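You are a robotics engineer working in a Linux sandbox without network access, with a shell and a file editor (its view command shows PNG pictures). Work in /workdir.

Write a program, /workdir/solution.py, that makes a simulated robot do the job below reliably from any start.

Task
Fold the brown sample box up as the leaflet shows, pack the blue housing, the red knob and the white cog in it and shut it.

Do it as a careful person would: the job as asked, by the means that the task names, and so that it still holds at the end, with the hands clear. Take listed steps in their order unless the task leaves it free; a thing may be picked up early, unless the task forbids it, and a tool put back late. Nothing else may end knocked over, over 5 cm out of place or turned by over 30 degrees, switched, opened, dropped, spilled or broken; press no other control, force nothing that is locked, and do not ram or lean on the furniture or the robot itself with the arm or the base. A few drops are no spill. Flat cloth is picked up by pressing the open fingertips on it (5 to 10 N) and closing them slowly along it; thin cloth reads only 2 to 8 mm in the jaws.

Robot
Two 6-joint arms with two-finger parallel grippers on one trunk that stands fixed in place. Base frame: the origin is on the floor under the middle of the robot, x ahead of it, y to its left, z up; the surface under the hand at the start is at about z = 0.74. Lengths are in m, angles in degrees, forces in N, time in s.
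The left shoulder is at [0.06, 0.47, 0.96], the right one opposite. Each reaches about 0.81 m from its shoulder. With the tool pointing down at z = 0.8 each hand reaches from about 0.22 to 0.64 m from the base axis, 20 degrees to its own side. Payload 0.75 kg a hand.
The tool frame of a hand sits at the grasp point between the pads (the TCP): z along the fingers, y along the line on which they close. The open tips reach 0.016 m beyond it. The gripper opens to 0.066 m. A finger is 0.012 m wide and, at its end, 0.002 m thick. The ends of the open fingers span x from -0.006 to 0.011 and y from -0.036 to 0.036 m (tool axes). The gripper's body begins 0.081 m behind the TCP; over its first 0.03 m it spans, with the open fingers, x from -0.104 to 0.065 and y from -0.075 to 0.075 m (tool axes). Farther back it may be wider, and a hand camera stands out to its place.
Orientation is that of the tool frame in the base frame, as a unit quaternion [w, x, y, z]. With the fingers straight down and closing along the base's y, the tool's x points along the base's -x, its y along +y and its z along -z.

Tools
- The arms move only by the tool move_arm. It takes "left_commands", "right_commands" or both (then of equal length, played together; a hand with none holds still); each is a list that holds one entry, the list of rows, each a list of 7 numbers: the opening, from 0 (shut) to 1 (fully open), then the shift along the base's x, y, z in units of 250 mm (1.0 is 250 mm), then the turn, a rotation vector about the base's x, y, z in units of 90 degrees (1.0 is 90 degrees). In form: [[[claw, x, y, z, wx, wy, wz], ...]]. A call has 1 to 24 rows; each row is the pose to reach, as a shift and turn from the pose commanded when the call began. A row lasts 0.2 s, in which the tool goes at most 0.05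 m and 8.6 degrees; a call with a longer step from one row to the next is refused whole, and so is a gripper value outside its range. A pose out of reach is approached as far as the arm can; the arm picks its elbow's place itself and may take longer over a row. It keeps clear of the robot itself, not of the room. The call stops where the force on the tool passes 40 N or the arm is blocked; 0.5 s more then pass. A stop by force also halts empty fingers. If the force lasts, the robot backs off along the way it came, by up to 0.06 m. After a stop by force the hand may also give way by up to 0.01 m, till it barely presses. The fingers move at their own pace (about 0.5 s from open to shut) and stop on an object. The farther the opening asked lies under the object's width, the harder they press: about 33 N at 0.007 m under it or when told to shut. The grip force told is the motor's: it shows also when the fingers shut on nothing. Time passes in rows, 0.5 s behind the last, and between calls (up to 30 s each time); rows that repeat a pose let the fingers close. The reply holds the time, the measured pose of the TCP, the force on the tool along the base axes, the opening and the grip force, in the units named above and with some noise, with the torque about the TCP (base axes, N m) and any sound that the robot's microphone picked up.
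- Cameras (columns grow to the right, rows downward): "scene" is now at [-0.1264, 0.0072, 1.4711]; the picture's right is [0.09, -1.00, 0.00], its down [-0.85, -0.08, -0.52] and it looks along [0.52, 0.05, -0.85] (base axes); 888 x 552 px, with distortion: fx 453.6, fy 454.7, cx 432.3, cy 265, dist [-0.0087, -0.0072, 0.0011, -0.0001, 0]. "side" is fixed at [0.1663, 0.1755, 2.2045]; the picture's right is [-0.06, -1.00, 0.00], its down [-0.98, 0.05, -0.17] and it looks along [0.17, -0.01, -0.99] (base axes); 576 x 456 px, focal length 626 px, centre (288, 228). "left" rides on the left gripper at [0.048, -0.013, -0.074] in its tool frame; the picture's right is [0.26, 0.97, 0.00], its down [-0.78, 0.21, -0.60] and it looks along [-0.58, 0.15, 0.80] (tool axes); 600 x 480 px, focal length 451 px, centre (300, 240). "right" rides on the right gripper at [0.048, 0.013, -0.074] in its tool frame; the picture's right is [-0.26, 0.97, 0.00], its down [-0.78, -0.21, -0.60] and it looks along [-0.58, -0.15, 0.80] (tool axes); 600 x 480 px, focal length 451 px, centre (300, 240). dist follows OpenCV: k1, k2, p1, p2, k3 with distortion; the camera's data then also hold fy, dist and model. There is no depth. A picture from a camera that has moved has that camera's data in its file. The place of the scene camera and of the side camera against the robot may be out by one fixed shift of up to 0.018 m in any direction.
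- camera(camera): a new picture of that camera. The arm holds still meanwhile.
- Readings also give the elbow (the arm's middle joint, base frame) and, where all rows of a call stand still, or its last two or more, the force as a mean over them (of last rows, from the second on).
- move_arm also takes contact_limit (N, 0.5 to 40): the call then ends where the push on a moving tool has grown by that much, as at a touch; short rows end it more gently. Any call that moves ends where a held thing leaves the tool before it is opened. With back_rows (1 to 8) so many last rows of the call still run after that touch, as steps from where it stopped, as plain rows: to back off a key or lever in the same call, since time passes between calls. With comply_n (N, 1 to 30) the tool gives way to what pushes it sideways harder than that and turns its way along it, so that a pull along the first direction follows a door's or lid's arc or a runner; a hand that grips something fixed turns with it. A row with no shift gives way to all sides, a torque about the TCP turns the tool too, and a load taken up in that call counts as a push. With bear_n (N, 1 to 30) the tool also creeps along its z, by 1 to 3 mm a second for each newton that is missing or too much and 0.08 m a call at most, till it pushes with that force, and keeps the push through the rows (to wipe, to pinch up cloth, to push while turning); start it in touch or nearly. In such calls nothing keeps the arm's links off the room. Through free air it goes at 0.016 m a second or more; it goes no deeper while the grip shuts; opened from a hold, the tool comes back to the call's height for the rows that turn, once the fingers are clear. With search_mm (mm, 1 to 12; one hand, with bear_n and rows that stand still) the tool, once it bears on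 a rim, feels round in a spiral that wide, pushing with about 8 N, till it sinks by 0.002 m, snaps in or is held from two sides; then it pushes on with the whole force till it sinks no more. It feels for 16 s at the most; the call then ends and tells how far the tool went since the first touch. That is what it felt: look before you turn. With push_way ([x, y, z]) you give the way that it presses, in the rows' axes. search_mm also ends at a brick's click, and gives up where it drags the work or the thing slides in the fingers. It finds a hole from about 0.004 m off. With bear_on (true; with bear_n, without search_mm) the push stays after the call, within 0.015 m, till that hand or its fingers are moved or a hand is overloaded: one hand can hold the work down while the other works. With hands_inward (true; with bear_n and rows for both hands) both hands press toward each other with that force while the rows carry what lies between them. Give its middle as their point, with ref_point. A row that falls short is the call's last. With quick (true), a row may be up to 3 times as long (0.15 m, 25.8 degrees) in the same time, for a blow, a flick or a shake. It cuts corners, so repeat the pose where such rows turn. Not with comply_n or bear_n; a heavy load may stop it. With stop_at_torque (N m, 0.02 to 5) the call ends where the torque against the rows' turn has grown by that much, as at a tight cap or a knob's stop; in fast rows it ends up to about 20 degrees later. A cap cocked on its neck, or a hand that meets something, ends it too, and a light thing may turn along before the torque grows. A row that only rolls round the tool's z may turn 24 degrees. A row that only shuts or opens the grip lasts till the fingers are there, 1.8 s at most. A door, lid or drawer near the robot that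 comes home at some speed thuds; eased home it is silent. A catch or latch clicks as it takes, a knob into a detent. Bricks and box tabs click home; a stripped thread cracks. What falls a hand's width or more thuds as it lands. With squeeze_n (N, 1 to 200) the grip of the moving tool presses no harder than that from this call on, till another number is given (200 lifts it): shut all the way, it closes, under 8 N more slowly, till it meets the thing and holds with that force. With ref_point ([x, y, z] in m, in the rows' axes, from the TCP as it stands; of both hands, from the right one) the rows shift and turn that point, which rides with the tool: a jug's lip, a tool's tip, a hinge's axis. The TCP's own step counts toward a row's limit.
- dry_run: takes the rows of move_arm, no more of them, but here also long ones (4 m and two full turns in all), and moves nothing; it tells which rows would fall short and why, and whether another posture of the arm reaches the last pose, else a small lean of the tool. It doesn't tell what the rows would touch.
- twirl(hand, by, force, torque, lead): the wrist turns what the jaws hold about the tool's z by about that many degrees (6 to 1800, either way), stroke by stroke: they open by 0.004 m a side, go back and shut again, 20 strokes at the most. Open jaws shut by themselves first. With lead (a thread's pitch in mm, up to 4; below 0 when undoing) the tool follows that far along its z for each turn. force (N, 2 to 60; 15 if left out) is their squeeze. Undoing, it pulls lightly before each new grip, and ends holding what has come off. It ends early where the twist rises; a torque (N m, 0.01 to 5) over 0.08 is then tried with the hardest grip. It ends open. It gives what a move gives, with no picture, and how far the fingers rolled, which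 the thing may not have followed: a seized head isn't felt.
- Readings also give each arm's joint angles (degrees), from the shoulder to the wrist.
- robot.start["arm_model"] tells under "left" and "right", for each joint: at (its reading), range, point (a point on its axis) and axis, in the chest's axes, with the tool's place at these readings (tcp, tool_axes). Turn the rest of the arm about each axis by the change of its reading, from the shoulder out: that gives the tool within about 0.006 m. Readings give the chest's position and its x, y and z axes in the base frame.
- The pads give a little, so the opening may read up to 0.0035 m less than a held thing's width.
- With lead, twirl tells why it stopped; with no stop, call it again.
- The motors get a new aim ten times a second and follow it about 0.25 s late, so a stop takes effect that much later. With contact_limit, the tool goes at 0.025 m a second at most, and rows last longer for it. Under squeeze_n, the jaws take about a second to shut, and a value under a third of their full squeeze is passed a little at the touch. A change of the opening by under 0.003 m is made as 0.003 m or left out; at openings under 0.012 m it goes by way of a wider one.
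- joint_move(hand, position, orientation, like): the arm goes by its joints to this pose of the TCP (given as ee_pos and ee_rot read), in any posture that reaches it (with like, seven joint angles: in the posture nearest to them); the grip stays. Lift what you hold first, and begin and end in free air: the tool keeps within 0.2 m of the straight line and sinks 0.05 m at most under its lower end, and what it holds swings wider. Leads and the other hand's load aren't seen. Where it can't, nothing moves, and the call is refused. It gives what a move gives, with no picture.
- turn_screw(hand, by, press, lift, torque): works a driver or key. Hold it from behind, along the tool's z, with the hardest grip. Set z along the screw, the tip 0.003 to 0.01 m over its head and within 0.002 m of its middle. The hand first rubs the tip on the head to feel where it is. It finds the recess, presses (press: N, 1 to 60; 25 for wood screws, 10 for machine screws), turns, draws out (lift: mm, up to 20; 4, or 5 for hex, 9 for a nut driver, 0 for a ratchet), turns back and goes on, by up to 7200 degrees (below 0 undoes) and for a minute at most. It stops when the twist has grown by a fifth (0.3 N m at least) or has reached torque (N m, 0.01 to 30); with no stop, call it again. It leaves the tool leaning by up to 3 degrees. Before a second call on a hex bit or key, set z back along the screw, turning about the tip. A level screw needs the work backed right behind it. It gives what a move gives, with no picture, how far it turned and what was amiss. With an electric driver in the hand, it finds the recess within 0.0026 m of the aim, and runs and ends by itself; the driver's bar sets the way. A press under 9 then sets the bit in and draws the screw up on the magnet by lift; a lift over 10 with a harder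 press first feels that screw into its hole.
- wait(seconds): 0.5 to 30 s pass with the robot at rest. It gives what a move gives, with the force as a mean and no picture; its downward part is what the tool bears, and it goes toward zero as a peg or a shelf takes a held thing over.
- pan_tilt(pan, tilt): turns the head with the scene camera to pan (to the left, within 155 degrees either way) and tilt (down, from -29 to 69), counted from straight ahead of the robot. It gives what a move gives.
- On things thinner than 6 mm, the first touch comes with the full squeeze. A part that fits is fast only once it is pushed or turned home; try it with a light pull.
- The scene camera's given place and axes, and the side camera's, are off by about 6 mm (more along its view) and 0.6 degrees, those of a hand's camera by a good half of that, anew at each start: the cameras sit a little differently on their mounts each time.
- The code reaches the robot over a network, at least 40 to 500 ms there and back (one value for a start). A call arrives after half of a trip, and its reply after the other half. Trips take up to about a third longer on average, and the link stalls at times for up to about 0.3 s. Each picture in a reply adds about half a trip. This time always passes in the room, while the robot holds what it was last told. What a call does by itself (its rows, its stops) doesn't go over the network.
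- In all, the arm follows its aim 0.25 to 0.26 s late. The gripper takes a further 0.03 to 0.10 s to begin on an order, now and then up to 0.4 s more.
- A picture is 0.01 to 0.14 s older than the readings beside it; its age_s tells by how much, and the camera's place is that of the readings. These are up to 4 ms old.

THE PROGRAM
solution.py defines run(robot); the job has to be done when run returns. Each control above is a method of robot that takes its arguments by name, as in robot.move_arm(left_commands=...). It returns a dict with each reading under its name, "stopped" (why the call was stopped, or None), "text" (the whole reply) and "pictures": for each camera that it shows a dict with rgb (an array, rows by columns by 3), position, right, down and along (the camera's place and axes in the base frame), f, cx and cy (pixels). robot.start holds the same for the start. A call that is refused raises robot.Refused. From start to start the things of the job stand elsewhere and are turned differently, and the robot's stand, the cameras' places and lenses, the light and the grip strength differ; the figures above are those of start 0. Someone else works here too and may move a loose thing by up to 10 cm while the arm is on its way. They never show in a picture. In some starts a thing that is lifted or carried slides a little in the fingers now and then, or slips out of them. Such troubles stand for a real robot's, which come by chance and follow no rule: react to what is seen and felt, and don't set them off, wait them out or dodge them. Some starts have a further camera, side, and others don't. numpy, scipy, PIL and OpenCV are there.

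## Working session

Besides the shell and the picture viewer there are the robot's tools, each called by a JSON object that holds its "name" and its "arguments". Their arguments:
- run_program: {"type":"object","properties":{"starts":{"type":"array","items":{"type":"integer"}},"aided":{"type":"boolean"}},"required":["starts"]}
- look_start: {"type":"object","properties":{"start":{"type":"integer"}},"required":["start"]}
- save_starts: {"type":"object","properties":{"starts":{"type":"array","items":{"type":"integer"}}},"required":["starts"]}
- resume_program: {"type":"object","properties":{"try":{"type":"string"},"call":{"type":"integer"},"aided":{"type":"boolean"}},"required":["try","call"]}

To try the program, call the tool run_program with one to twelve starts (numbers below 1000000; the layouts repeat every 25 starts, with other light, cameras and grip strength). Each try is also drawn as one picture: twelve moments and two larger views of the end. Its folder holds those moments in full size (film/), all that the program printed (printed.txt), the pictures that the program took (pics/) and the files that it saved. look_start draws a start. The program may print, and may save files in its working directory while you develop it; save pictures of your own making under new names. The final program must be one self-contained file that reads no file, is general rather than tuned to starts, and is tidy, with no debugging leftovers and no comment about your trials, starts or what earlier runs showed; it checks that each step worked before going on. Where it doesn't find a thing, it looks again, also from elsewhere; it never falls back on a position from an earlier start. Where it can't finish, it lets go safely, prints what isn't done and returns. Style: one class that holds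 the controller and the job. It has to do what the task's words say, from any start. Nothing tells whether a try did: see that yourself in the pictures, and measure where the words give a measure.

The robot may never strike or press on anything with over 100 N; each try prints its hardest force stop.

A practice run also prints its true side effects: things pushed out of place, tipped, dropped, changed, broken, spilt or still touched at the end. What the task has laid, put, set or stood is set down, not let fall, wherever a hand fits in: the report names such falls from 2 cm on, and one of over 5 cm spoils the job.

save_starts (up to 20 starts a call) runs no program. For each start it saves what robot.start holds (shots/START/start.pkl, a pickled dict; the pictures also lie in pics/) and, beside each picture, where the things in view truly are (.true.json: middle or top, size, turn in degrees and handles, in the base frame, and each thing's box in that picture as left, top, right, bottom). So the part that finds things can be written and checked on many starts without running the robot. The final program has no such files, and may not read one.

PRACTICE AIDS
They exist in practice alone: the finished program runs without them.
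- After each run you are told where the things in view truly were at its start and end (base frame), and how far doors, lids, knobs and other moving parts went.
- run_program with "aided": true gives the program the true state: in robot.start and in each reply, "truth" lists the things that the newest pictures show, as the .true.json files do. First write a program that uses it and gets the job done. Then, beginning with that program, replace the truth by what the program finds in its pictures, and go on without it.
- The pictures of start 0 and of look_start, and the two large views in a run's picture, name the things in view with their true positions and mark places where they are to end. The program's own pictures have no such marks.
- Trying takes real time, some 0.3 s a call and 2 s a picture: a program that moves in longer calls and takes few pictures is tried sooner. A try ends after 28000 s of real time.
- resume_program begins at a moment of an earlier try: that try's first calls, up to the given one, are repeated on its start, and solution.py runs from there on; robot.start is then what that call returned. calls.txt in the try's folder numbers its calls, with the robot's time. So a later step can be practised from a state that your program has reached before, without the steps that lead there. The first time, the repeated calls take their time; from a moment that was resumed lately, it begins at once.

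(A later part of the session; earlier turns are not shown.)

```bash
cd /workdir; cat src/a_head.py
```

```text
"""Folds the sample box, packs the housing, the knob and the cog, and shuts the lid."""
from itertools import product
from types import SimpleNamespace

import cv2
import numpy as np
from scipy.ndimage import map_coordinates
from scipy.spatial.transform import Rotation

HANDS = ('left', 'right')
OTHER = {'left': 'right', 'right': 'left'}
RAD, MM = np.pi / 180, 0.001
UP, NONE = np.array([0, 0, 1.0]), np.zeros(3)
TABLE = 0.74
CARD = 0.003
OPEN = 0.066
TIP = 0.016
ITEMS = {'housing': SimpleNamespace(width=0.044, radius=0.04, grip=0.004),
         'knob': SimpleNamespace(width=0.032, radius=0.021, grip=0.007),
         'cog': SimpleNamespace(width=0.041, radius=0.021, grip=0.002)}


# ---------------------------------------------------------------- geometry

def unit(v):
    return np.asarray(v, float) / np.linalg.norm(v)


def wrap(a):
    return (a + np.pi) % (2 * np.pi) - np.pi


def rot(v):
    return cv2.Rodrigues(np.asarray(v, float))[0]


def rotvec(R):
    return Rotation.from_matrix(R).as_rotvec()


def rot_z(a):
    c, s = np.cos(a), np.sin(a)
    return np.array([[c, -s, 0], [s, c, 0], [0, 0, 1]])


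def rot_y(a):
    c, s = np.cos(a), np.sin(a)
    return np.array([[c, 0, s], [0, 1, 0], [-s, 0, c]])


def frame(z, y):
    """Tool axes with the fingers along z, closing as nearly along y as can be."""
    z = unit(z)
    y = unit(y - z * (y @ z))
    return np.column_stack([np.cross(y, z), y, z])


def aim(heading, lean, roll=0):
    """Tool axes that point down, leaning towards a heading (all in degrees)."""
    return rot_z(heading * RAD) @ rot_y(np.pi - lean * RAD) @ rot_z(roll * RAD)


def across(out, axis, side, lean, tilt):
    """Tool axes with the jaws across a crease, leaning along it and tilted about it."""
    return rot(axis * tilt * RAD) @ frame(axis * np.tan(lean * RAD) - UP, out * side)


def tip_at(point, R, y=0.0):
    """The TCP that puts the lowest corner of the fingertip at tool y on a point."""
    x = np.interp(R[2, 0], [-0.05, 0.05], [0.0063, -0.0042])
    return point - R @ np.array([x, y, TIP])


def over(x):
    return np.maximum(x, 0) ** 2


# ---------------------------------------------------------------- the arms

UPPER, FORE, HAND, BEND = 0.30594, 0.3, 0.2, np.arctan2(0.06, 0.3)
STIFFNESS = np.array([80, 265, 250, 72, 140, 10.4])
STICTION = np.array([0.07, 0.32, 0.22, 0.17, 0.22, 0.18]) * RAD
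DRAG = np.array([0, 0.78, 0.81, 0, 0, 0]) * RAD
SAG = np.array([0, 1.64, 1.78, 8.3, 4.7, 0]) * RAD
BODY = np.array([(x, y, -92, 14) for x in (-13, 13) for y in range(-63, 64, 21)]
                + [(54, 13, -80, 13), (-85, 0, -120, 32), (-45, 0, -115, 20)]
                + [(0, 0, -130, 30), (0, 0, -165, 30), (0, 0, -200, 36)]) * MM
FINGER = np.array([(1, 2, 9, 6), (2, 5, -5, 8), (3, 9, -25, 12), (6, 12, -48, 15), (14, 13, -68, 20)]) * MM


def forward(arm, q, jacobian=False):
    H = rot_z(q[0])
    F = H @ rot_y(q[1] + q[2])
    G = F @ rot_z(q[3])
    R = G @ rot_y(q[4]) @ rot_z(q[5])
    elbow = arm.shoulder + UPPER * H @ rot_y(q[1] + BEND)[:, 2]
    wrist = elbow + FORE * F[:, 2]
    p = wrist + HAND * R[:, 2]
    if not jacobian:
        return p, R
    axes = np.array([UP, H[:, 1], H[:, 1], F[:, 2], G[:, 1], R[:, 2]])
    points = np.array([arm.shoulder, arm.shoulder, elbow, wrist, wrist, wrist])
    return np.vstack([np.cross(axes, p - points).T, axes.T])


def inverse(arm, p, R):
    w = p - HAND * R[:, 2] - arm.shoulder
    span = min(np.linalg.norm(w), UPPER + FORE - 1e-4)
    b = np.arccos((span ** 2 - UPPER ** 2 - FORE ** 2) / (2 * UPPER * FORE))
    q0 = np.arctan2(w[1], w[0])
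    q1 = np.arctan2(np.hypot(*w[:2]), w[2]) - np.arctan2(FORE * np.sin(b), UPPER + FORE * np.cos(b)) - BEND
    M = (rot_z(q0) @ rot_y(q1 + b + BEND)).T @ R
    return np.array([q0, q1, b + BEND, np.arctan2(M[1, 2], M[0, 2]), np.arccos(np.clip(M[2, 2], -1, 1)),
                     np.arctan2(M[2, 1], -M[2, 0])])


def strain(arm, p, R):
    """How awkward a pose is for an arm: under 1 is comfortable, over 3 is out of the question."""
    q = inverse(arm, p, R) / RAD
    span = np.linalg.norm(p - HAND * R[:, 2] - arm.shoulder)
    excess = [(span - 0.53) / 0.035, (0.24 - span) / 0.04, (q[1] - 52) / 9, (abs(q[3]) - 110) / 30,
              (32 - q[4]) / 10, (q[4] - 108) / 9, (abs(q[5]) - 135) / 20]
    return over(np.array(excess)).sum() + abs(q[5]) / 900


def hand_balls(arm, p, R, width):
    """Balls (x, y, z, radius) that cover a hand and its forearm; the first four are its fingertips."""
    fingers = np.stack([FINGER + [0, width / 2, 0, 0]] * 2, 1) * [[1, 1, 1, 1], [1, -1, 1, 1]]
    balls = np.vstack([fingers.reshape(-1, 4), BODY * [1, arm.sign, 1, 1]])
    balls[:, :3] = balls[:, :3] @ R.T + p
    q = inverse(arm, p, R)
    back = -(rot_z(q[0]) @ rot_y(q[1] + q[2]))[:, 2]
    wrist = p - HAND * R[:, 2]
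    return np.vstack([balls, [[*(wrist + back * d), r] for d, r in ((.05, .04), (.1, .04), (.16, .03), (.22, .03))]])


def ball_gap(a, b):
    if not len(b):
        return np.full(len(a), 1.0)
    return (np.linalg.norm(a[:, None, :3] - b[None, :, :3], axis=2) - a[:, None, 3] - b[None, :, 3]).min(1)


# ---------------------------------------------------------------- the blank

def rectangle(u0, u1, v0, v1):
    return [(u0, v0), (u1, v0), (u1, v1), (u0, v1)]


def blank_panels():
    """name: (parent, outline, a point of the crease, its axis), flat, in mm; v runs towards the lid."""
    panels = {
        'base': (None, rectangle(-91.5, 91.5, -81.6, 81.6), None, None),
        'front wall': ('base', rectangle(-91.5, 91.5, -134.8, -81.6), (0, -81.6), (-1, 0)),
        'wall top': ('front wall', rectangle(-89, 89, -141.6, -134.8), (0, -134.8), (-1, 0)),
        'inner wall': ('wall top', [(85.5, -191), (88.5, -141.6), (-88.5, -141.6), (-85.5, -191)], (0, -141.6), (-1, 0)),
        'back wall': ('base', rectangle(-90, 90, 81.6, 134.5), (0, 81.6), (1, 0)),
        'lid': ('back wall', rectangle(-87, 87, 134.5, 287.5), (0, 134.5), (1, 0)),
        'lid flap': ('lid', [(82, 287.5), (70, 331), (-70, 331), (-82, 287.5)], (0, 287.5), (1, 0))}
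    ear = [(93, 78.2), (143, 78.2), (143, 118), (133, 137), (93, 137)]
    wing = [(87, 139), (98, 143), (110, 153), (122, 170), (132, 189), (132, 262), (87, 279)]
    for name, s in (('left ', -1), ('right ', 1)):
        def mirrored(outline, t=1):
            return [(u * s, v * t) for u, v in outline][::s * t]
        panels[name + 'side'] = ('base', mirrored(rectangle(91.5, 144.5, -78.2, 78.2)), (91.5 * s, 0), (0, -s))
        panels[name + 'front ear'] = (name + 'side', mirrored(ear, -1), (0, -78.2), (-1, 0))
        panels[name + 'back ear'] = (name + 'side', mirrored(ear), (0, 78.2), (1, 0))
        panels[name + 'lid wing'] = ('lid', mirrored(wing), (87 * s, 0), (0, -s))
    return panels


def edge_lines(outline):
    """Outward normals and offsets of a convex outline, padded to seven."""
    d = np.roll(outline, -1, 0) - outline
    normals = np.c_[d[:, 1], -d[:, 0]] / np.linalg.norm(d, axis=1)[:, None]
    return np.resize(np.c_[normals, (outline * normals).sum(1)], (7, 3))


PANELS = blank_panels()
NAMES = list(PANELS)
INDEX = {name: i for i, name in enumerate(NAMES)}
OUTLINES = [np.array(PANELS[name][1]) * MM for name in NAMES]
LINES = np.array([edge_lines(outline) for outline in OUTLINES])
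FRONT = ('front wall', 'wall top', 'inner wall')
SIDE = SimpleNamespace(length=53, spots=(-30, 30, -50, 50, -65, 65), hold=('base', (-30, -10, 10, 30), range(-60, 61, 20)))
WING = SimpleNamespace(length=45, spots=(235, 250, 215, 200), hold=('lid', (-30, -10, 10, 30), range(150, 271, 24)))
FLAPS = {'left side': SIDE, 'right side': SIDE, 'left lid wing': WING, 'right lid wing': WING,
         'inner wall': SimpleNamespace(length=49.4, spots=(0, 15, -15), hold=('base', (-30, 0, 30), (-20, 10, 35, 55))),
         'lid flap': SimpleNamespace(length=43.5, spots=(0, 25, -25, 45, -45),
                                     hold=('lid', (-45, -20, 0, 20, 45), (150, 170, 190, 210)))}
POSE, ANGLES, SHAPE = slice(0, 3), slice(3, 17), slice(0, 17)
JOINTS = {'left': slice(17, 23), 'right': slice(23, 29)}
HEAD = slice(29, 35)


def slot(name):
    """Where the state holds the angle of a panel's crease."""
    return 2 + INDEX[name]


def bent(x, angles):
    """A copy of the state with some creases at other angles (degrees)."""
    x = x.copy()
    for name, angle in angles.items():
        x[slot(name)] = angle * RAD
    return x


def panel_frames(x):
    """For each panel the turn and the shift that take its flat coordinates to the base frame."""
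    turns, shifts = [rot_z(x[2])], [np.array([x[0], x[1], TABLE + CARD / 2])]
    for name in NAMES[1:]:
        parent, _, point, axis = PANELS[name]
        R, t = turns[INDEX[parent]], shifts[INDEX[parent]]
        fold, c = rot(np.array([*axis, 0]) * x[slot(name)]), np.array([*point, 0]) * MM
        turns.append(R @ fold)
        shifts.append(t + R @ (c - fold @ c))
    return np.array(turns), np.array(shifts)


def on_panel(x, name, u, v, z=0.0):
    """Where a point of a panel (flat coordinates, mm) is."""
    turns, shifts = panel_frames(x)
    return turns[INDEX[name]] @ np.array([u, v, z]) * MM + shifts[INDEX[name]]


def crease(x, name, along):
    """A point of a panel's crease, the way from there to its edge, its outer normal and the crease's axis."""
    _, _, point, axis = PANELS[name]
    turns, shifts = panel_frames(x)
    R, axis = turns[INDEX[name]], np.array([*axis, 0.0])
    c = (np.array([*point, 0]) + np.abs(axis) * along) * MM
    return R @ c + shifts[INDEX[name]], R @ np.cross(UP, axis), -R[:, 2], R @ axis


def flat_depth(xy):
    """How far points (panels x points x 2) lie outside each panel's outline."""
    return (np.einsum('pnk,pek->pne', xy, LINES[:, :, :2]) - LINES[:, None, :, 2]).max(2)


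def card_gap(frames, balls):
    local = np.einsum('pnj,pjk->pnk', balls[None, :, :3] - frames[1][:, None], frames[0])
    distance = np.hypot(np.maximum(flat_depth(local[..., :2]), 0), local[..., 2])
    return distance.min(0) - CARD / 2 - balls[:, 3]
```

```bash
cd /workdir; cat src/c_motion.py
```

```text
# ---------------------------------------------------------------- the job

class BoxPacker:
    """Drives both arms, keeps an estimate of the box and of the arms' errors, and does the job."""

    def __init__(self, robot):
        self.robot = robot
        self.arms = {hand: SimpleNamespace(sign=sign, shoulder=np.array([0.06, -0.47 * sign, 0.96]), bias=np.zeros(6),
                                           way=np.zeros(6), push=NONE, at=NONE, parked=False, lost=True)
                     for hand, sign in zip(HANDS, (-1, 1))}
        self.x = np.zeros(35)
        self.spread = np.diag(np.r_[0.005, 0.005, 0.02, [1e-4] * 14, [0.01, 0.015, 0.015, 0.03, 0.03, 0.05] * 2,
                                    0.006, 0.006, 0.012, 0.01, 0.01, 0.01] ** 2)
        self.items = {}
        self.leaflet = (np.array([0.62, 0, TABLE]), np.array([-1.0, 0, 0]))
        self.read(robot.start)
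        for hand, arm in self.arms.items():
            picture = robot.start['pictures'].get(hand) or self.picture(hand)
            p, R = arm.read
            arm.mount = ((np.array(picture['position']) - p) @ R, R.T @ camera_axes(picture))
            arm.opening = min(arm.width, OPEN)
            self.adopt(hand)

    # ------------------------------------------------------------ moving

    def read(self, reply):
        for hand, arm in self.arms.items():
            w, *xyz = reply[hand + '_ee_rot']
            arm.read = np.array(reply[hand + '_ee_pos']), Rotation.from_quat([*xyz, w]).as_matrix()
            arm.q = inverse(arm, *arm.read)
            arm.width = reply[hand + '_gripper_width']
            arm.force = np.array(reply[hand + '_force'])
        return reply

    def picture(self, camera):
        return self.robot.camera(camera=camera)['pictures'][camera]

    def pose(self, hand):
        """Where the tool truly is, as far as is known."""
        arm = self.arms[hand]
        return forward(arm, arm.q + self.x[JOINTS[hand]])

    def adopt(self, hand):
        """Takes the measured pose as the commanded one, as the robot does after a stop."""
        arm = self.arms[hand]
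        arm.sent, arm.aim, arm.push, arm.lost = arm.read, arm.q.copy(), NONE, True
        arm.p, arm.R = self.pose(hand)

    def command(self, hand, p, R, push):
        """The pose to send so that the soft arm, with its friction and sag, gets to p, R and pushes so."""
        arm = self.arms[hand]
        q = inverse(arm, p, R) - self.x[JOINTS[hand]]
        arm.way = np.clip(arm.way + (q - arm.aim) / (0.1 * RAD), -1, 1)
        arm.aim = q
        jacobian = forward(arm, q, True)
        upper, fore = UPPER * np.sin(q[1] + BEND), FORE * np.sin(q[1] + q[2])
        load = np.array([0, 2 * upper + fore, fore, 0, 0, 0]) + 0.06 * jacobian[3:].T @ np.cross(UP, R[:, 2])
        give = jacobian.T @ np.r_[push, np.cross(R @ arm.at, push)] / STIFFNESS
        return forward(arm, q + arm.bias + (STICTION + DRAG * np.abs(load)) * arm.way - SAG * load + give)

    def move(self, hand, waypoints, step=0.035, turn=7, hold=0, **options):
        """Runs a hand through waypoints (TCP, axes, opening, push); what is None or left out stays as it is."""
        arm = self.arms[hand]
        arm.parked = False
        rows = [(*arm.sent, arm.opening)]
        for waypoint in waypoints:
            p0, R0, w0, f0 = start = arm.p, arm.R, arm.opening, arm.push
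            p1, R1, w1, f1 = [old if new is None else new for old, new in zip(start, (*waypoint, None, None, None))]
            swing = rotvec(R1 @ R0.T)
            count = int(max(np.linalg.norm(p1 - p0) / step, np.linalg.norm(swing) / RAD / turn) - 1e-6) + 1
            for t in np.arange(1, count + 1) / count:
                p, R = self.command(hand, p0 + (p1 - p0) * t, rot(swing * t) @ R0, f0 + (f1 - f0) * t)
                last_p, last_R, _ = rows[-1]
                change = rotvec(R @ last_R.T)
                parts = int(max(np.linalg.norm(p - last_p) / 0.049, np.linalg.norm(change) / RAD / 8.5)) + 1
                rows += [(last_p + (p - last_p) * s, rot(change * s) @ last_R, w0 + (w1 - w0) * t)
                         for s in np.arange(1, parts + 1) / parts]
            arm.p, arm.R, arm.opening, arm.push = p1, R1, w1, f1
        rows = rows[1:] + [rows[-1]] * hold
        for i in range(0, len(rows), 24):
            part = rows[i:i + 24]
            commands = [[float(np.clip(w / OPEN, 0, 1)), *((p - arm.sent[0]) / 0.25).tolist(),
                         *(rotvec(R @ arm.sent[1].T) / (np.pi / 2)).tolist()] for p, R, w in part]
            reply = self.read(self.robot.move_arm(**{hand + '_commands': [commands]}, **options))
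            arm.sent = part[-1][:2]
            if reply['stopped'] or 'out of reach' in reply['text']:
                for each in HANDS:
                    self.adopt(each)
                arm.opening = arm.width
                raise RuntimeError(f"the {hand} hand was stopped: {reply['stopped'] or 'out of reach'}")

    def go(self, hand, p=None, R=None, opening=None, push=None, **options):
        self.move(hand, [(p, R, opening, push)], **options)

    def rise(self, hand, height, **options):
        self.go(hand, self.arms[hand].p + UP * height, push=NONE, **options)

    def settle(self, hand):
        """Learns what is left of the arm's resting error in free air and takes it out."""
        arm = self.arms[hand]
        for _ in range(2):
            if np.linalg.norm(self.pose(hand)[0] - arm.p) < MM:
                break
            error = arm.aim - arm.q
            off = np.abs(error) > 0.08 * RAD
            arm.bias += error * off * (np.abs(arm.way) > 0.99)
            arm.way[off] = np.sign(error[off])
            self.go(hand, hold=1)

    def resisted(self, hand):
        """The share of its push that the hand meets; in free air the soft arm moves on instead."""
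        arm = self.arms[hand]
        jacobian = forward(arm, arm.aim, True)
        torque = jacobian.T @ np.r_[arm.push, np.cross(arm.R @ arm.at, arm.push)]
        return 1 - (arm.q - arm.aim) @ torque / (torque @ (torque / STIFFNESS))

    def anchor(self, hand):
        """Gives the arm an absolute pose, so that what it was last told is known again."""
        arm = self.arms[hand]
        p, R = forward(arm, arm.aim)
        x, y, z, w = Rotation.from_matrix(R).as_quat()
        q = arm.aim / RAD * [arm.sign, 1, 1, arm.sign, 1, arm.sign]
        self.read(self.robot.joint_move(hand=hand, position=p.tolist(), orientation=[w, x, y, z],
                                        like=[q[0], q[1], 0, *q[2:]]))
        arm.sent, arm.lost = (p, R), False

    # ------------------------------------------------------------ choosing poses

    def balls(self, hand, keys=None):
        """The room a hand takes up now, or over some key poses."""
        arm = self.arms[hand]
        return np.vstack([hand_balls(arm, *key[:3]) for key in keys or [(arm.p, arm.R, arm.opening)]])

    def room(self, balls, others=()):
        """The free room round each ball: to the table, the deck, the leaflet, the items and other balls."""
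        centre, radius = balls[:, :3], balls[:, 3]
        deck = np.hypot(np.maximum(centre[:, 0] - 0.17, 0), np.maximum(centre[:, 2] - 0.83, 0)) - 0.014
        leaflet = (centre - self.leaflet[0]) @ (self.leaflet[1] + 0.35 * UP) / 1.06
        items = np.array([[*item.centre, item.radius] for item in self.items.values()])
        return np.minimum.reduce([centre[:, 2] - TABLE - radius, deck - radius, leaflet - radius,
                                  ball_gap(balls, items), ball_gap(balls, others) - 0.012])

    def clearance(self, balls, others=()):
        return min(self.room(balls, others).min(), card_gap(panel_frames(self.x), balls).min())

    def choose(self, keys, dislike, others=(), touching=0.016, **choices):
        """The best mix of choices, by its dislike and by reach and clearance at its key poses."""
        options = [SimpleNamespace(**dict(zip(choices, mix))) for mix in product(*choices.values())]
        best, least = None, np.inf
        for option in sorted(options, key=dislike):
            arm, worst = self.arms[option.hand], 0
            if dislike(option) >= least:
                break
            for p, R, width, x in keys(option):
                balls = hand_balls(arm, p, R, width)[4:]
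                card = card_gap(panel_frames(x), balls)
                gaps = np.array([self.room(balls, others).min(), card[6:].min(), card[:6].min() + touching])
                worst = max(worst, strain(arm, p, R) + over((0.012 - gaps) / 0.009).sum())
                if dislike(option) + worst >= least:
                    break
            else:
                best, least = option, dislike(option) + worst
        best.cost = least
        return best

    def travel(self, hand, p, R, opening):
        """Takes a free hand to a pose by its joints, over whatever is in the way."""
        arm, others = self.arms[hand], self.balls(OTHER[hand])
        routes = []
        for leave, arrive in sorted(product((0, 0.04, 0.09, 0.15, 0.22), repeat=2), key=sum):
            q0, q1 = inverse(arm, arm.p + UP * leave, arm.R), inverse(arm, p + UP * arrive, R)
            count = int((np.abs(q1 - q0) / RAD / [4, 5, 6, 8, 8, 8]).max()) + 1
            route = [(*forward(arm, q0 + (q1 - q0) * t), arm.opening + (opening - arm.opening) * t)
                     for t in np.linspace(0, 1, count + 1)]
            gap = min(self.clearance(hand_balls(arm, *key), others) for key in route)
            routes.append((gap, route))
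            if gap > 0.02:
                break
        route = max(routes, key=lambda entry: entry[0])[1]
        self.move(hand, [(*key, NONE) for key in route] + [(p, R)], step=0.045, turn=8.4, hold=1, squeeze_n=200)
        if arm.lost:
            self.anchor(hand)

    def park(self, hand):
        arm = self.arms[hand]
        if not arm.parked:
            self.travel(hand, np.array([0.3, -0.42 * arm.sign, 0.95]), aim(12 * arm.sign, 0), arm.opening)
            arm.parked = True

    def heading(self, hand, p):
        d = p - self.arms[hand].shoulder
        return np.arctan2(d[1], d[0]) / RAD
```

```bash
cd /workdir; cat src/e_skill.py
```

```text
    # ------------------------------------------------------------ skills

    def angle(self, *names):
        return sum(self.x[slot(name)] for name in names) / RAD

    def approach(self, hand, p, R, opening, height=0.04):
        """Hovers over a pose and corrects arm and box by the hand's camera."""
        self.travel(hand, p + UP * height, R, opening)
        self.settle(hand)
        self.loosen(POSE, [0.002, 0.002, 0.01])
        self.look(hand)

    def hold_down(self, hand, panel, us, vs, near, busy, shapes, force=14):
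        """Pins a panel to the table with shut fingers, clear of the room that the other hand will need."""
        def pose(o):
            point = on_panel(self.x, panel, o.u, o.v, 1.5)
            R = aim(self.heading(hand, point) + o.turn, o.lean, o.roll)
            return tip_at(point, R), R

        def keys(o):
            p, R = pose(o)
            return [(p, R, 0, x) for x in shapes] + [(p + UP * 0.04, R, 0, self.x)]

        distance = {uv: np.linalg.norm(on_panel(self.x, panel, *uv) - near) for uv in product(us, vs)}
        o = self.choose(keys, lambda o: distance[o.u, o.v] * 8 + abs(o.turn) / 200
                        + abs(o.lean - 25) / 100 + abs(o.roll) / 400 + 9 * (o.lean * abs(o.roll) > 2400), busy, 0.004,
                        hand=[hand], u=us, v=vs, turn=(0, 20, -20, 40, -40, 60, -60), lean=(15, 25, 35, 45),
                        roll=(0, 45, -45, 90, -90))
        self.park(OTHER[hand])
        self.approach(hand, *pose(o), 0)
        p, R = pose(o)
        self.go(hand, p + UP * 0.008, R, step=0.02, hold=1)
        self.settle(hand)
        self.arms[hand].at = np.array([0, 0, TIP])
        self.move(hand, [(p,), (None, None, None, -UP * force)], step=0.005, hold=1)
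        self.arms[hand].way[:] = 0
        self.go(hand)

    def let_go(self, hand):
        self.move(hand, [(None, None, None, NONE), (self.arms[hand].p + UP * 0.05,)], step=0.02)

    def at_edge(self, o, name, shape, tilt, back=0.0, deep=1.0):
        """The pose and the push with which one open finger bears on a flap's edge or, past upright, on its face."""
        x = bent(self.x, shape)
        c, way, normal, axis = crease(x, name, o.along)
        out = np.cross(UP, axis)
        slope = (np.arctan2(way[2], way @ out) / RAD + 90) % 360 - 90
        R, down = across(out, axis, o.side, o.lean, tilt), -rot(axis * tilt * RAD) @ UP
        edge = c + way * FLAPS[name].length * MM + normal * CARD / 2
        depth = np.interp(slope - tilt, [36, 58, 72, 90, 150], [0.006, 0.014, 0.02, 0.02, 0.014]) * deep
        if slope <= 90 + tilt:
            point = edge + down * min(depth, (edge[2] - TABLE) / -down[2])
            push = np.cross(axis, down) * -np.interp(slope - tilt, [35, 60, 90], [10, 6, 3])
        else:
            point, push = edge - way * depth, -normal * np.interp(slope, [90, 150], [3, 7])
        return tip_at(point + out * back + UP * o.floor, R, o.side * OPEN / 2), R, OPEN, push, x

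    def reach_edge(self, name, pose, shapes, force, **choices):
        """Pins the box with one hand and brings a finger of the other to a flap's edge."""
        flap = FLAPS[name]

        def keys(o):
            return [(p, R, w, x) for p, R, w, _, x in (pose(o, shape) for shape in shapes[::-3] + shapes[:1])]

        o = self.choose(keys, lambda o: abs(abs(o.lean) - 10) / 40 + flap.spots.index(o.along) / 20
                        + sum(values.index(getattr(o, key)) / 4 for key, values in choices.items()),
                        hand=HANDS, along=flap.spots, side=(1, -1), floor=[0.0],
                        lean=(0, 8, -8, 15, -15, 25, -25, 35, -35), **choices)
        hand, arm = o.hand, self.arms[o.hand]
        self.hold_down(OTHER[hand], *flap.hold, crease(self.x, name, o.along)[0], self.balls(hand, keys(o)),
                       [key[3] for key in keys(o)], force)
        self.approach(hand, *pose(o, shapes[0], 0.008)[:3])
        p, R = pose(o, shapes[0], 0.008)[:2]
        self.go(hand, p + UP * 0.007, R, step=0.02, hold=1)
        self.settle(hand)
        arm.at = np.array([0, o.side * OPEN / 2, TIP])
        self.go(hand, p, step=0.005)
        if p[2] - tip_at(NONE, R, o.side * OPEN / 2)[2] < TABLE + 0.002:
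            self.go(hand, push=-UP * 6, hold=1)
            o.floor = self.pose(hand)[0][2] - p[2]
        return o

    def prise(self, name, shapes, force):
        """Bends a flat flap off the table: a finger presses so hard on its edge that friction lifts it."""
        def pose(o, shape, back=0.0):
            return self.at_edge(o, name, shape, o.ramp, back, 0)

        o = self.reach_edge(name, pose, shapes, 20, ramp=(-12, -7))
        hand, inward = o.hand, np.cross(crease(self.x, name, 0)[3], UP)
        self.go(OTHER[hand], push=-UP * 20 - inward * force / 3)
        self.move(hand, [(*pose(o, shapes[0])[:3], inward * 3 - UP * 4), (None, None, None, inward * force - UP * 3)],
                  step=0.004, hold=1)
        self.move(hand, [(*pose(o, shape)[:3], inward * force + UP) for shape in shapes], hold=1)
        self.note('prised')
        self.move(hand, [(None, None, None, NONE), pose(o, shapes[-1], 0.012)[:3]])
        self.withdraw(hand)

    def sweep(self, name, shapes, dwell, strength=1.0, ramps=(-14, -7), tilts=(0,)):
        """Carries a raised flap's edge through some shapes with one finger."""
        def pose(o, shape, back=0.0, force=strength):
            tilt = np.interp(sum(shape.values()), [28, 70], [o.ramp, o.tilt])
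            p, R, width, push, x = self.at_edge(o, name, shape, tilt, back)
            return p, R, width, push * force, x

        o = self.reach_edge(name, pose, shapes, 17, ramp=ramps, tilt=tilts)
        self.go(o.hand, *pose(o, shapes[0], force=0)[:4], step=0.004)
        self.move(o.hand, [pose(o, shape)[:4] for shape in shapes], hold=1)
        self.dwell(dwell)
        back = [shape for shape in shapes[::-1] if sum(shape.values()) > 0.45 * sum(shapes[-1].values())]
        self.move(o.hand, [pose(o, shape, force=0)[:4] for shape in back] + [pose(o, back[-1], 0.012, 0)[:4]])
        self.withdraw(o.hand)

    def withdraw(self, hand):
        self.rise(hand, 0.06)
        self.park(hand)
        self.let_go(OTHER[hand])

    def dwell(self, seconds):
        """Keeps a fold pressed, so that its crease sets."""
        while seconds > 0:
            self.read(self.robot.wait(seconds=float(np.clip(seconds, 0.5, 30))))
            seconds -= 30

    def path(self, names, *stages):
        """Shapes that lead from the present angles of some creases through stages, in small steps."""
        stages, shapes = np.array([[self.angle(name) for name in names], *stages], float), []
        for a, b in zip(stages, stages[1:]):
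            shapes += list(np.linspace(a, b, int(np.abs(b - a).sum() / 7) + 2)[bool(shapes):])
        return [dict(zip(names, shape)) for shape in shapes]

    def fold_ear(self, name, goal=140, dwell=8):
        """Takes an ear by its faces and turns it about its crease."""
        side = PANELS[name][0]
        shapes = self.path([name], [goal])

        def pose(o, shape):
            x = bent(self.x, {**shape, side: 85})
            c, way, normal, _ = crease(x, name, -106 if 'left' in name else 106)
            slant = np.tan(o.lean * RAD)
            R = frame(-crease(x, side, 0)[1] - way * slant, normal * o.side)
            return c + way * (0.036 - 0.019 * slant) - R[:, 2] * TIP, R, 0.004, x

        def keys(o):
            return [pose(o, shape) for shape in shapes[::-3] + shapes[:1]]

        o = self.choose(keys, lambda o: abs(o.lean) / 40, hand=HANDS, side=(1, -1), lean=(0, 10, -10, 20, -20, 30))
        hand, end = o.hand, np.sign(PANELS[name][2][1])
        self.hold_down(OTHER[hand], 'base', (-40, 0, 40), np.array([0, 30, 60, 108]) * -end,
                       on_panel(self.x, 'base', 0, 0), self.balls(hand, keys(o)), [key[3] for key in keys(o)], 15)
        self.approach(hand, *pose(o, shapes[0])[:2], 0.036, 0.06)
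        self.go(hand, *pose(o, shapes[0])[:2], step=0.02, hold=1)
        self.settle(hand)
        self.go(hand, opening=0, hold=5, squeeze_n=25)
        self.note('clamped')
        self.move(hand, [pose(o, shape)[:2] for shape in shapes[1:]], hold=1)
        self.dwell(dwell)
        self.move(hand, [pose(o, shape)[:2] for shape in shapes[::-1] if shape[name] > 75])
        self.go(hand, opening=0.024, hold=2)
        self.withdraw(hand)

    def raise_front(self):
        _, top, inner = [self.angle(name) for name in FRONT]
        shapes = self.path(FRONT, (15, top + 5, inner + 5), (88, top + 7, inner + 7), (91, 50, max(inner, 45)))
        self.sweep('inner wall', shapes, 10, 0.4, (-45, -35), (-45, -35, -25))

    def roll_front(self):
        """With one finger behind the front wall and one on the inner wall, rolls the wall over and clicks it home."""
        wall, top = self.angle('front wall'), self.angle('wall top', 'inner wall')
        stages = np.array([(wall - 8, top - 5, 38, 58), (max(wall, 70), max(top, 70), 38, 58), (88, 90, 38, 58),
                           (91, 115, 33, 58), (91, 140, 22, 58), (91, 165, 15, 58), (91, 176, 14, 58)])
        stages = [a + (b - a) * t for a, b in zip(stages, stages[1:]) for t in (0, 1 / 3, 2 / 3)] + [stages[-1]]

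        def pose(o, stage):
            wall, top, low, steepest = stage
            x = bent(self.x, dict(zip(FRONT, (wall, top / 2, top / 2))))
            c, way, normal, axis = crease(x, 'front wall', o.along)
            lower, out = c + way * low * MM + normal * CARD / 2, np.cross(UP, axis)
            c, way, normal, _ = crease(x, 'inner wall', o.along)
            upper = c + way * 0.039 + normal * CARD / 2
            tilt = min(np.arctan2((upper - lower)[2], (lower - upper) @ out) / RAD, steepest)
            R, width = across(out, axis, o.side, o.lean, -tilt), np.linalg.norm(upper - lower)
            return tip_at(upper, R, -o.side * width / 2), R, width, x

        def keys(o):
            return [pose(o, stage) for stage in stages[::3]]

        o = self.choose(keys, lambda o: abs(o.along) / 100 + abs(o.lean) / 30, hand=HANDS, along=(0, 15, -15),
                        side=(1, -1), lean=(0, 10, -10, 20, -20))
        hand = o.hand
        self.hold_down(OTHER[hand], 'base', (-30, 0, 30), (10, 35, 55), on_panel(self.x, 'base', 0, 10), self.balls(hand, keys(o)),
                       [key[3] for key in keys(o)])
        p, R, width, _ = pose(o, stages[0])
        self.approach(hand, p - R[:, 2] * 0.03, R, width, 0)
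        self.go(hand, *pose(o, stages[0])[:3], step=0.02, hold=1)
        self.settle(hand)
        for i in range(1, len(stages), 3):
            self.move(hand, [pose(o, stage)[:3] for stage in stages[i:i + 3]], step=0.008, turn=5, hold=1, squeeze_n=20)
            self.note('roll')
        self.go(hand, opening=0, hold=5, squeeze_n=25)
        self.note('pinch')
        self.go(hand, opening=0.03, hold=3)
        self.note('open')
        self.withdraw(hand)

    def slide_box(self, name, goal):
        """Takes the box by an upright wall and slides it as far towards a pose as one grip allows."""
        change = np.r_[goal[:2] - self.x[:2], wrap(goal[2] - self.x[2])]

        def pose(o, share):
            x = self.x.copy()
            x[POSE] += change * share
            c, way, _, axis = crease(x, name, o.along)
            R = across(np.cross(UP, axis), axis, o.side, o.lean, self.angle(name) - 90)
            return tip_at(c + way * 0.026, R), R, 0.02, x

        def keys(o):
            return [pose(o, o.share * t) for t in (0, 0.5, 1)]

        o = self.choose(keys, lambda o: abs(o.along) / 150 + abs(o.lean) / 60 + 4 * (1 - o.share), hand=HANDS,
                        along=(0, 40, -40), side=(1, -1), lean=(0, 15, -15, 30, -30, 40, -40), share=(1, 0.7, 0.4))
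        hand = o.hand
        self.park(OTHER[hand])
        self.approach(hand, *pose(o, 0)[:2], 0.04, 0.05)
        self.go(hand, *pose(o, 0)[:2], step=0.02, hold=1)
        self.settle(hand)
        self.go(hand, opening=0, hold=5, squeeze_n=15)
        self.move(hand, [pose(o, share)[:2] for share in np.linspace(0, o.share, 9)[1:]], step=0.012, turn=3, hold=1)
        self.x[POSE] += change * o.share
        self.go(hand, opening=0.04, hold=2)
        self.rise(hand, 0.06)
        return hand

    def raise_lid(self):
        """Takes the lid by its flap and bends it up far enough for a finger to get under it."""
        start = self.angle('back wall'), self.angle('lid')
        flap = self.angle('lid flap')

        def pose(o, t):
            wall, lid = start[0] + (36 - start[0]) * t, start[1] + (20 - start[1]) * t
            x = bent(self.x, {'back wall': wall, 'lid': lid, 'lid flap': flap - 15 * t})
            c, way, _, axis = crease(x, 'lid flap', o.along)
            R = across(np.cross(UP, axis), axis, o.side, o.lean, wall + lid + flap - 15 * t - 90)
            return tip_at(c + way * 0.02, R), R, 0.004, x

        def keys(o):
            return [pose(o, t) for t in (0, 0.5, 1)]

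        o = self.choose(keys, lambda o: abs(o.along) / 100 + abs(o.lean) / 40, hand=HANDS, along=(0, 25, -25),
                        side=(1, -1), lean=(0, 15, -15, 30, -30))
        hand = o.hand
        self.hold_tray(OTHER[hand], 40, keys(o))
        p, R = pose(o, 0)[:2]
        self.approach(hand, p - R[:, 2] * 0.05, R, 0.03, 0)
        self.go(hand, p, step=0.02, hold=1)
        self.settle(hand)
        self.go(hand, opening=0, hold=5, squeeze_n=15)
        self.move(hand, [pose(o, t)[:2] for t in np.linspace(0, 1, 11)[1:]], hold=1)
        self.dwell(5)
        self.move(hand, [pose(o, t)[:2] for t in np.linspace(1, 0.35, 6)[1:]])
        self.go(hand, opening=0.03, hold=2)
        self.go(hand, self.arms[hand].p - self.arms[hand].R[:, 2] * 0.05)
        self.park(hand)
        self.let_go(OTHER[hand])

    def hold_tray(self, hand, v, keys):
        self.hold_down(hand, 'base', (-60, -45, -20, 0, 20, 45, 60), (-40, -25, -10, 10, 35, 55), on_panel(self.x, 'base', 0, v),
                       self.balls(OTHER[hand], keys), [key[3] for key in keys])

    def shut_lid(self):
        """Pushes the lid up from below, slides down to its crease to stand the back wall up, and closes it."""
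        wall, lid = self.angle('back wall'), self.angle('lid')
        stages = np.array([(wall - 5, lid - 4, 135, 55), (max(wall, 35), max(lid, 20), 135, 55), (55, 30, 110, 60),
                           (72, 30, 60, 60), (88, 28, 32, 55), (93, 50, 32, 45), (93, 70, 32, 35), (93, 92, 32, 30)])
        stages = [a + (b - a) * t for a, b in zip(stages, stages[1:]) for t in (0, 1 / 3, 2 / 3)] + [stages[-1]]

        def pose(o, stage):
            wall, lid, radius, lean = stage
            x = bent(self.x, {'back wall': wall, 'lid': lid})
            c, way, normal, _ = crease(x, 'lid', 0)
            R = aim(self.x[2] / RAD - 90 + o.turn, lean, o.roll)
            return c + way * radius * MM + normal * 0.004 - R[:, 2] * TIP, R, 0, x

        def keys(o):
            return [pose(o, stage) for stage in stages[::3]]

        o = self.choose(keys, lambda o: abs(o.turn) / 40 + abs(o.roll) / 200, hand=HANDS, turn=(0, 15, -15, 30, -30),
                        roll=(0, 45, -45, 90, -90))
        hand = o.hand
        self.hold_tray(OTHER[hand], -25, keys(o)[:5])
        p, R = pose(o, stages[0])[:2]
        self.approach(hand, p + on_panel(self.x, 'base', 0, 50) - on_panel(self.x, 'base', 0, 0), R, 0, 0)
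        self.go(hand, p, step=0.02, hold=1)
        for i in range(1, len(stages), 3):
            self.move(hand, [pose(o, stage)[:2] for stage in stages[i:i + 3]], step=0.012, hold=1)
            self.note('lid')
            if i == 10:
                self.let_go(OTHER[hand])
                self.x = pose(o, stages[12])[3]
                self.park(OTHER[hand])
            if i >= 13:
                self.picture('scene')
        self.dwell(5)
        self.rise(hand, 0.08)

    def transfer(self, name, spots):
        """Picks an item up and sets it down on the best of some spots, carrying it as low as can be."""
        item = self.items[name]
        del self.items[name]
        oblong = name == 'housing'

        def pose(o, spot, spin=0):
            ahead = self.heading(o.hand, item.centre)
            if oblong:
                ahead += (item.yaw / RAD - ahead + 90) % 180 - 90
            R = aim(ahead + o.turn + spin, o.lean)
            return spot + UP * (ITEMS[name].grip + 0.004) - R[:, 2] * 0.012, R

        foot = np.r_[item.centre[:2], TABLE]

        def keys(o):
            return [(*pose(o, foot), OPEN, self.x), (*pose(o, spots[o.spot], o.spin), ITEMS[name].width + 0.008, self.x)]

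        try:
            o = self.choose(keys, lambda o: o.spot / 10 + abs(o.turn) / 200 + abs(o.spin) / 300 + abs(o.lean) / 40, hand=HANDS,
                            spot=range(len(spots)), turn=(0,) if oblong else (0, 30, -30, 60, -60, 90, -90),
                            spin=(0, 30, -30, 60, -60, 90, -90), lean=(0, 10, -10, 20, -20, 30, 40))
        finally:
            self.items[name] = item
        hand, arm = o.hand, self.arms[o.hand]
        self.park(OTHER[hand])
        self.travel(hand, pose(o, foot)[0] + UP * 0.06, pose(o, foot)[1], OPEN)
        self.settle(hand)
        self.picture(hand)
        self.go(hand, *pose(o, foot), step=0.02, hold=1)
        self.settle(hand)
        self.go(hand, opening=0, hold=5, squeeze_n=18)
        self.note('gripped')
        del self.items[name]
        (p0, R0), (p1, R1) = pose(o, foot), pose(o, spots[o.spot], o.spin)
        ring = np.array([[np.cos(a), np.sin(a), 0, 0] for a in np.arange(10) * np.pi / 5]) * item.radius
        route, heights = [], []
        for t in np.linspace(0, 1, int(np.linalg.norm(p1 - p0) / 0.015) + 3):
            p, R = p0 + (p1 - p0) * t, rot_z(o.spin * RAD * t) @ R0
            balls = np.vstack([hand_balls(arm, p, R, arm.width), ring + [*(foot + (spots[o.spot] - foot) * t), 0]])
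            route.append((p, R))
            heights.append(next((h for h in np.arange(0.014, 0.2, 0.006)
                                 if self.clearance(balls + [0, 0, h, 0]) > 0.008), 0.2))
        heights = [max(heights[max(0, i - 1):i + 2]) for i in range(len(heights))]
        self.move(hand, [(p + UP * h, R) for (p, R), h in zip(route, heights)], step=0.025, hold=1)
        self.settle(hand)
        self.go(hand, p1, step=0.012, hold=1)
        self.note('set down')
        self.go(hand, opening=min(OPEN, arm.width + 0.01), hold=2)
        item.centre = spots[o.spot] + UP * 0.01
        self.items[name] = item
        self.rise(hand, 0.07, step=0.025)
```

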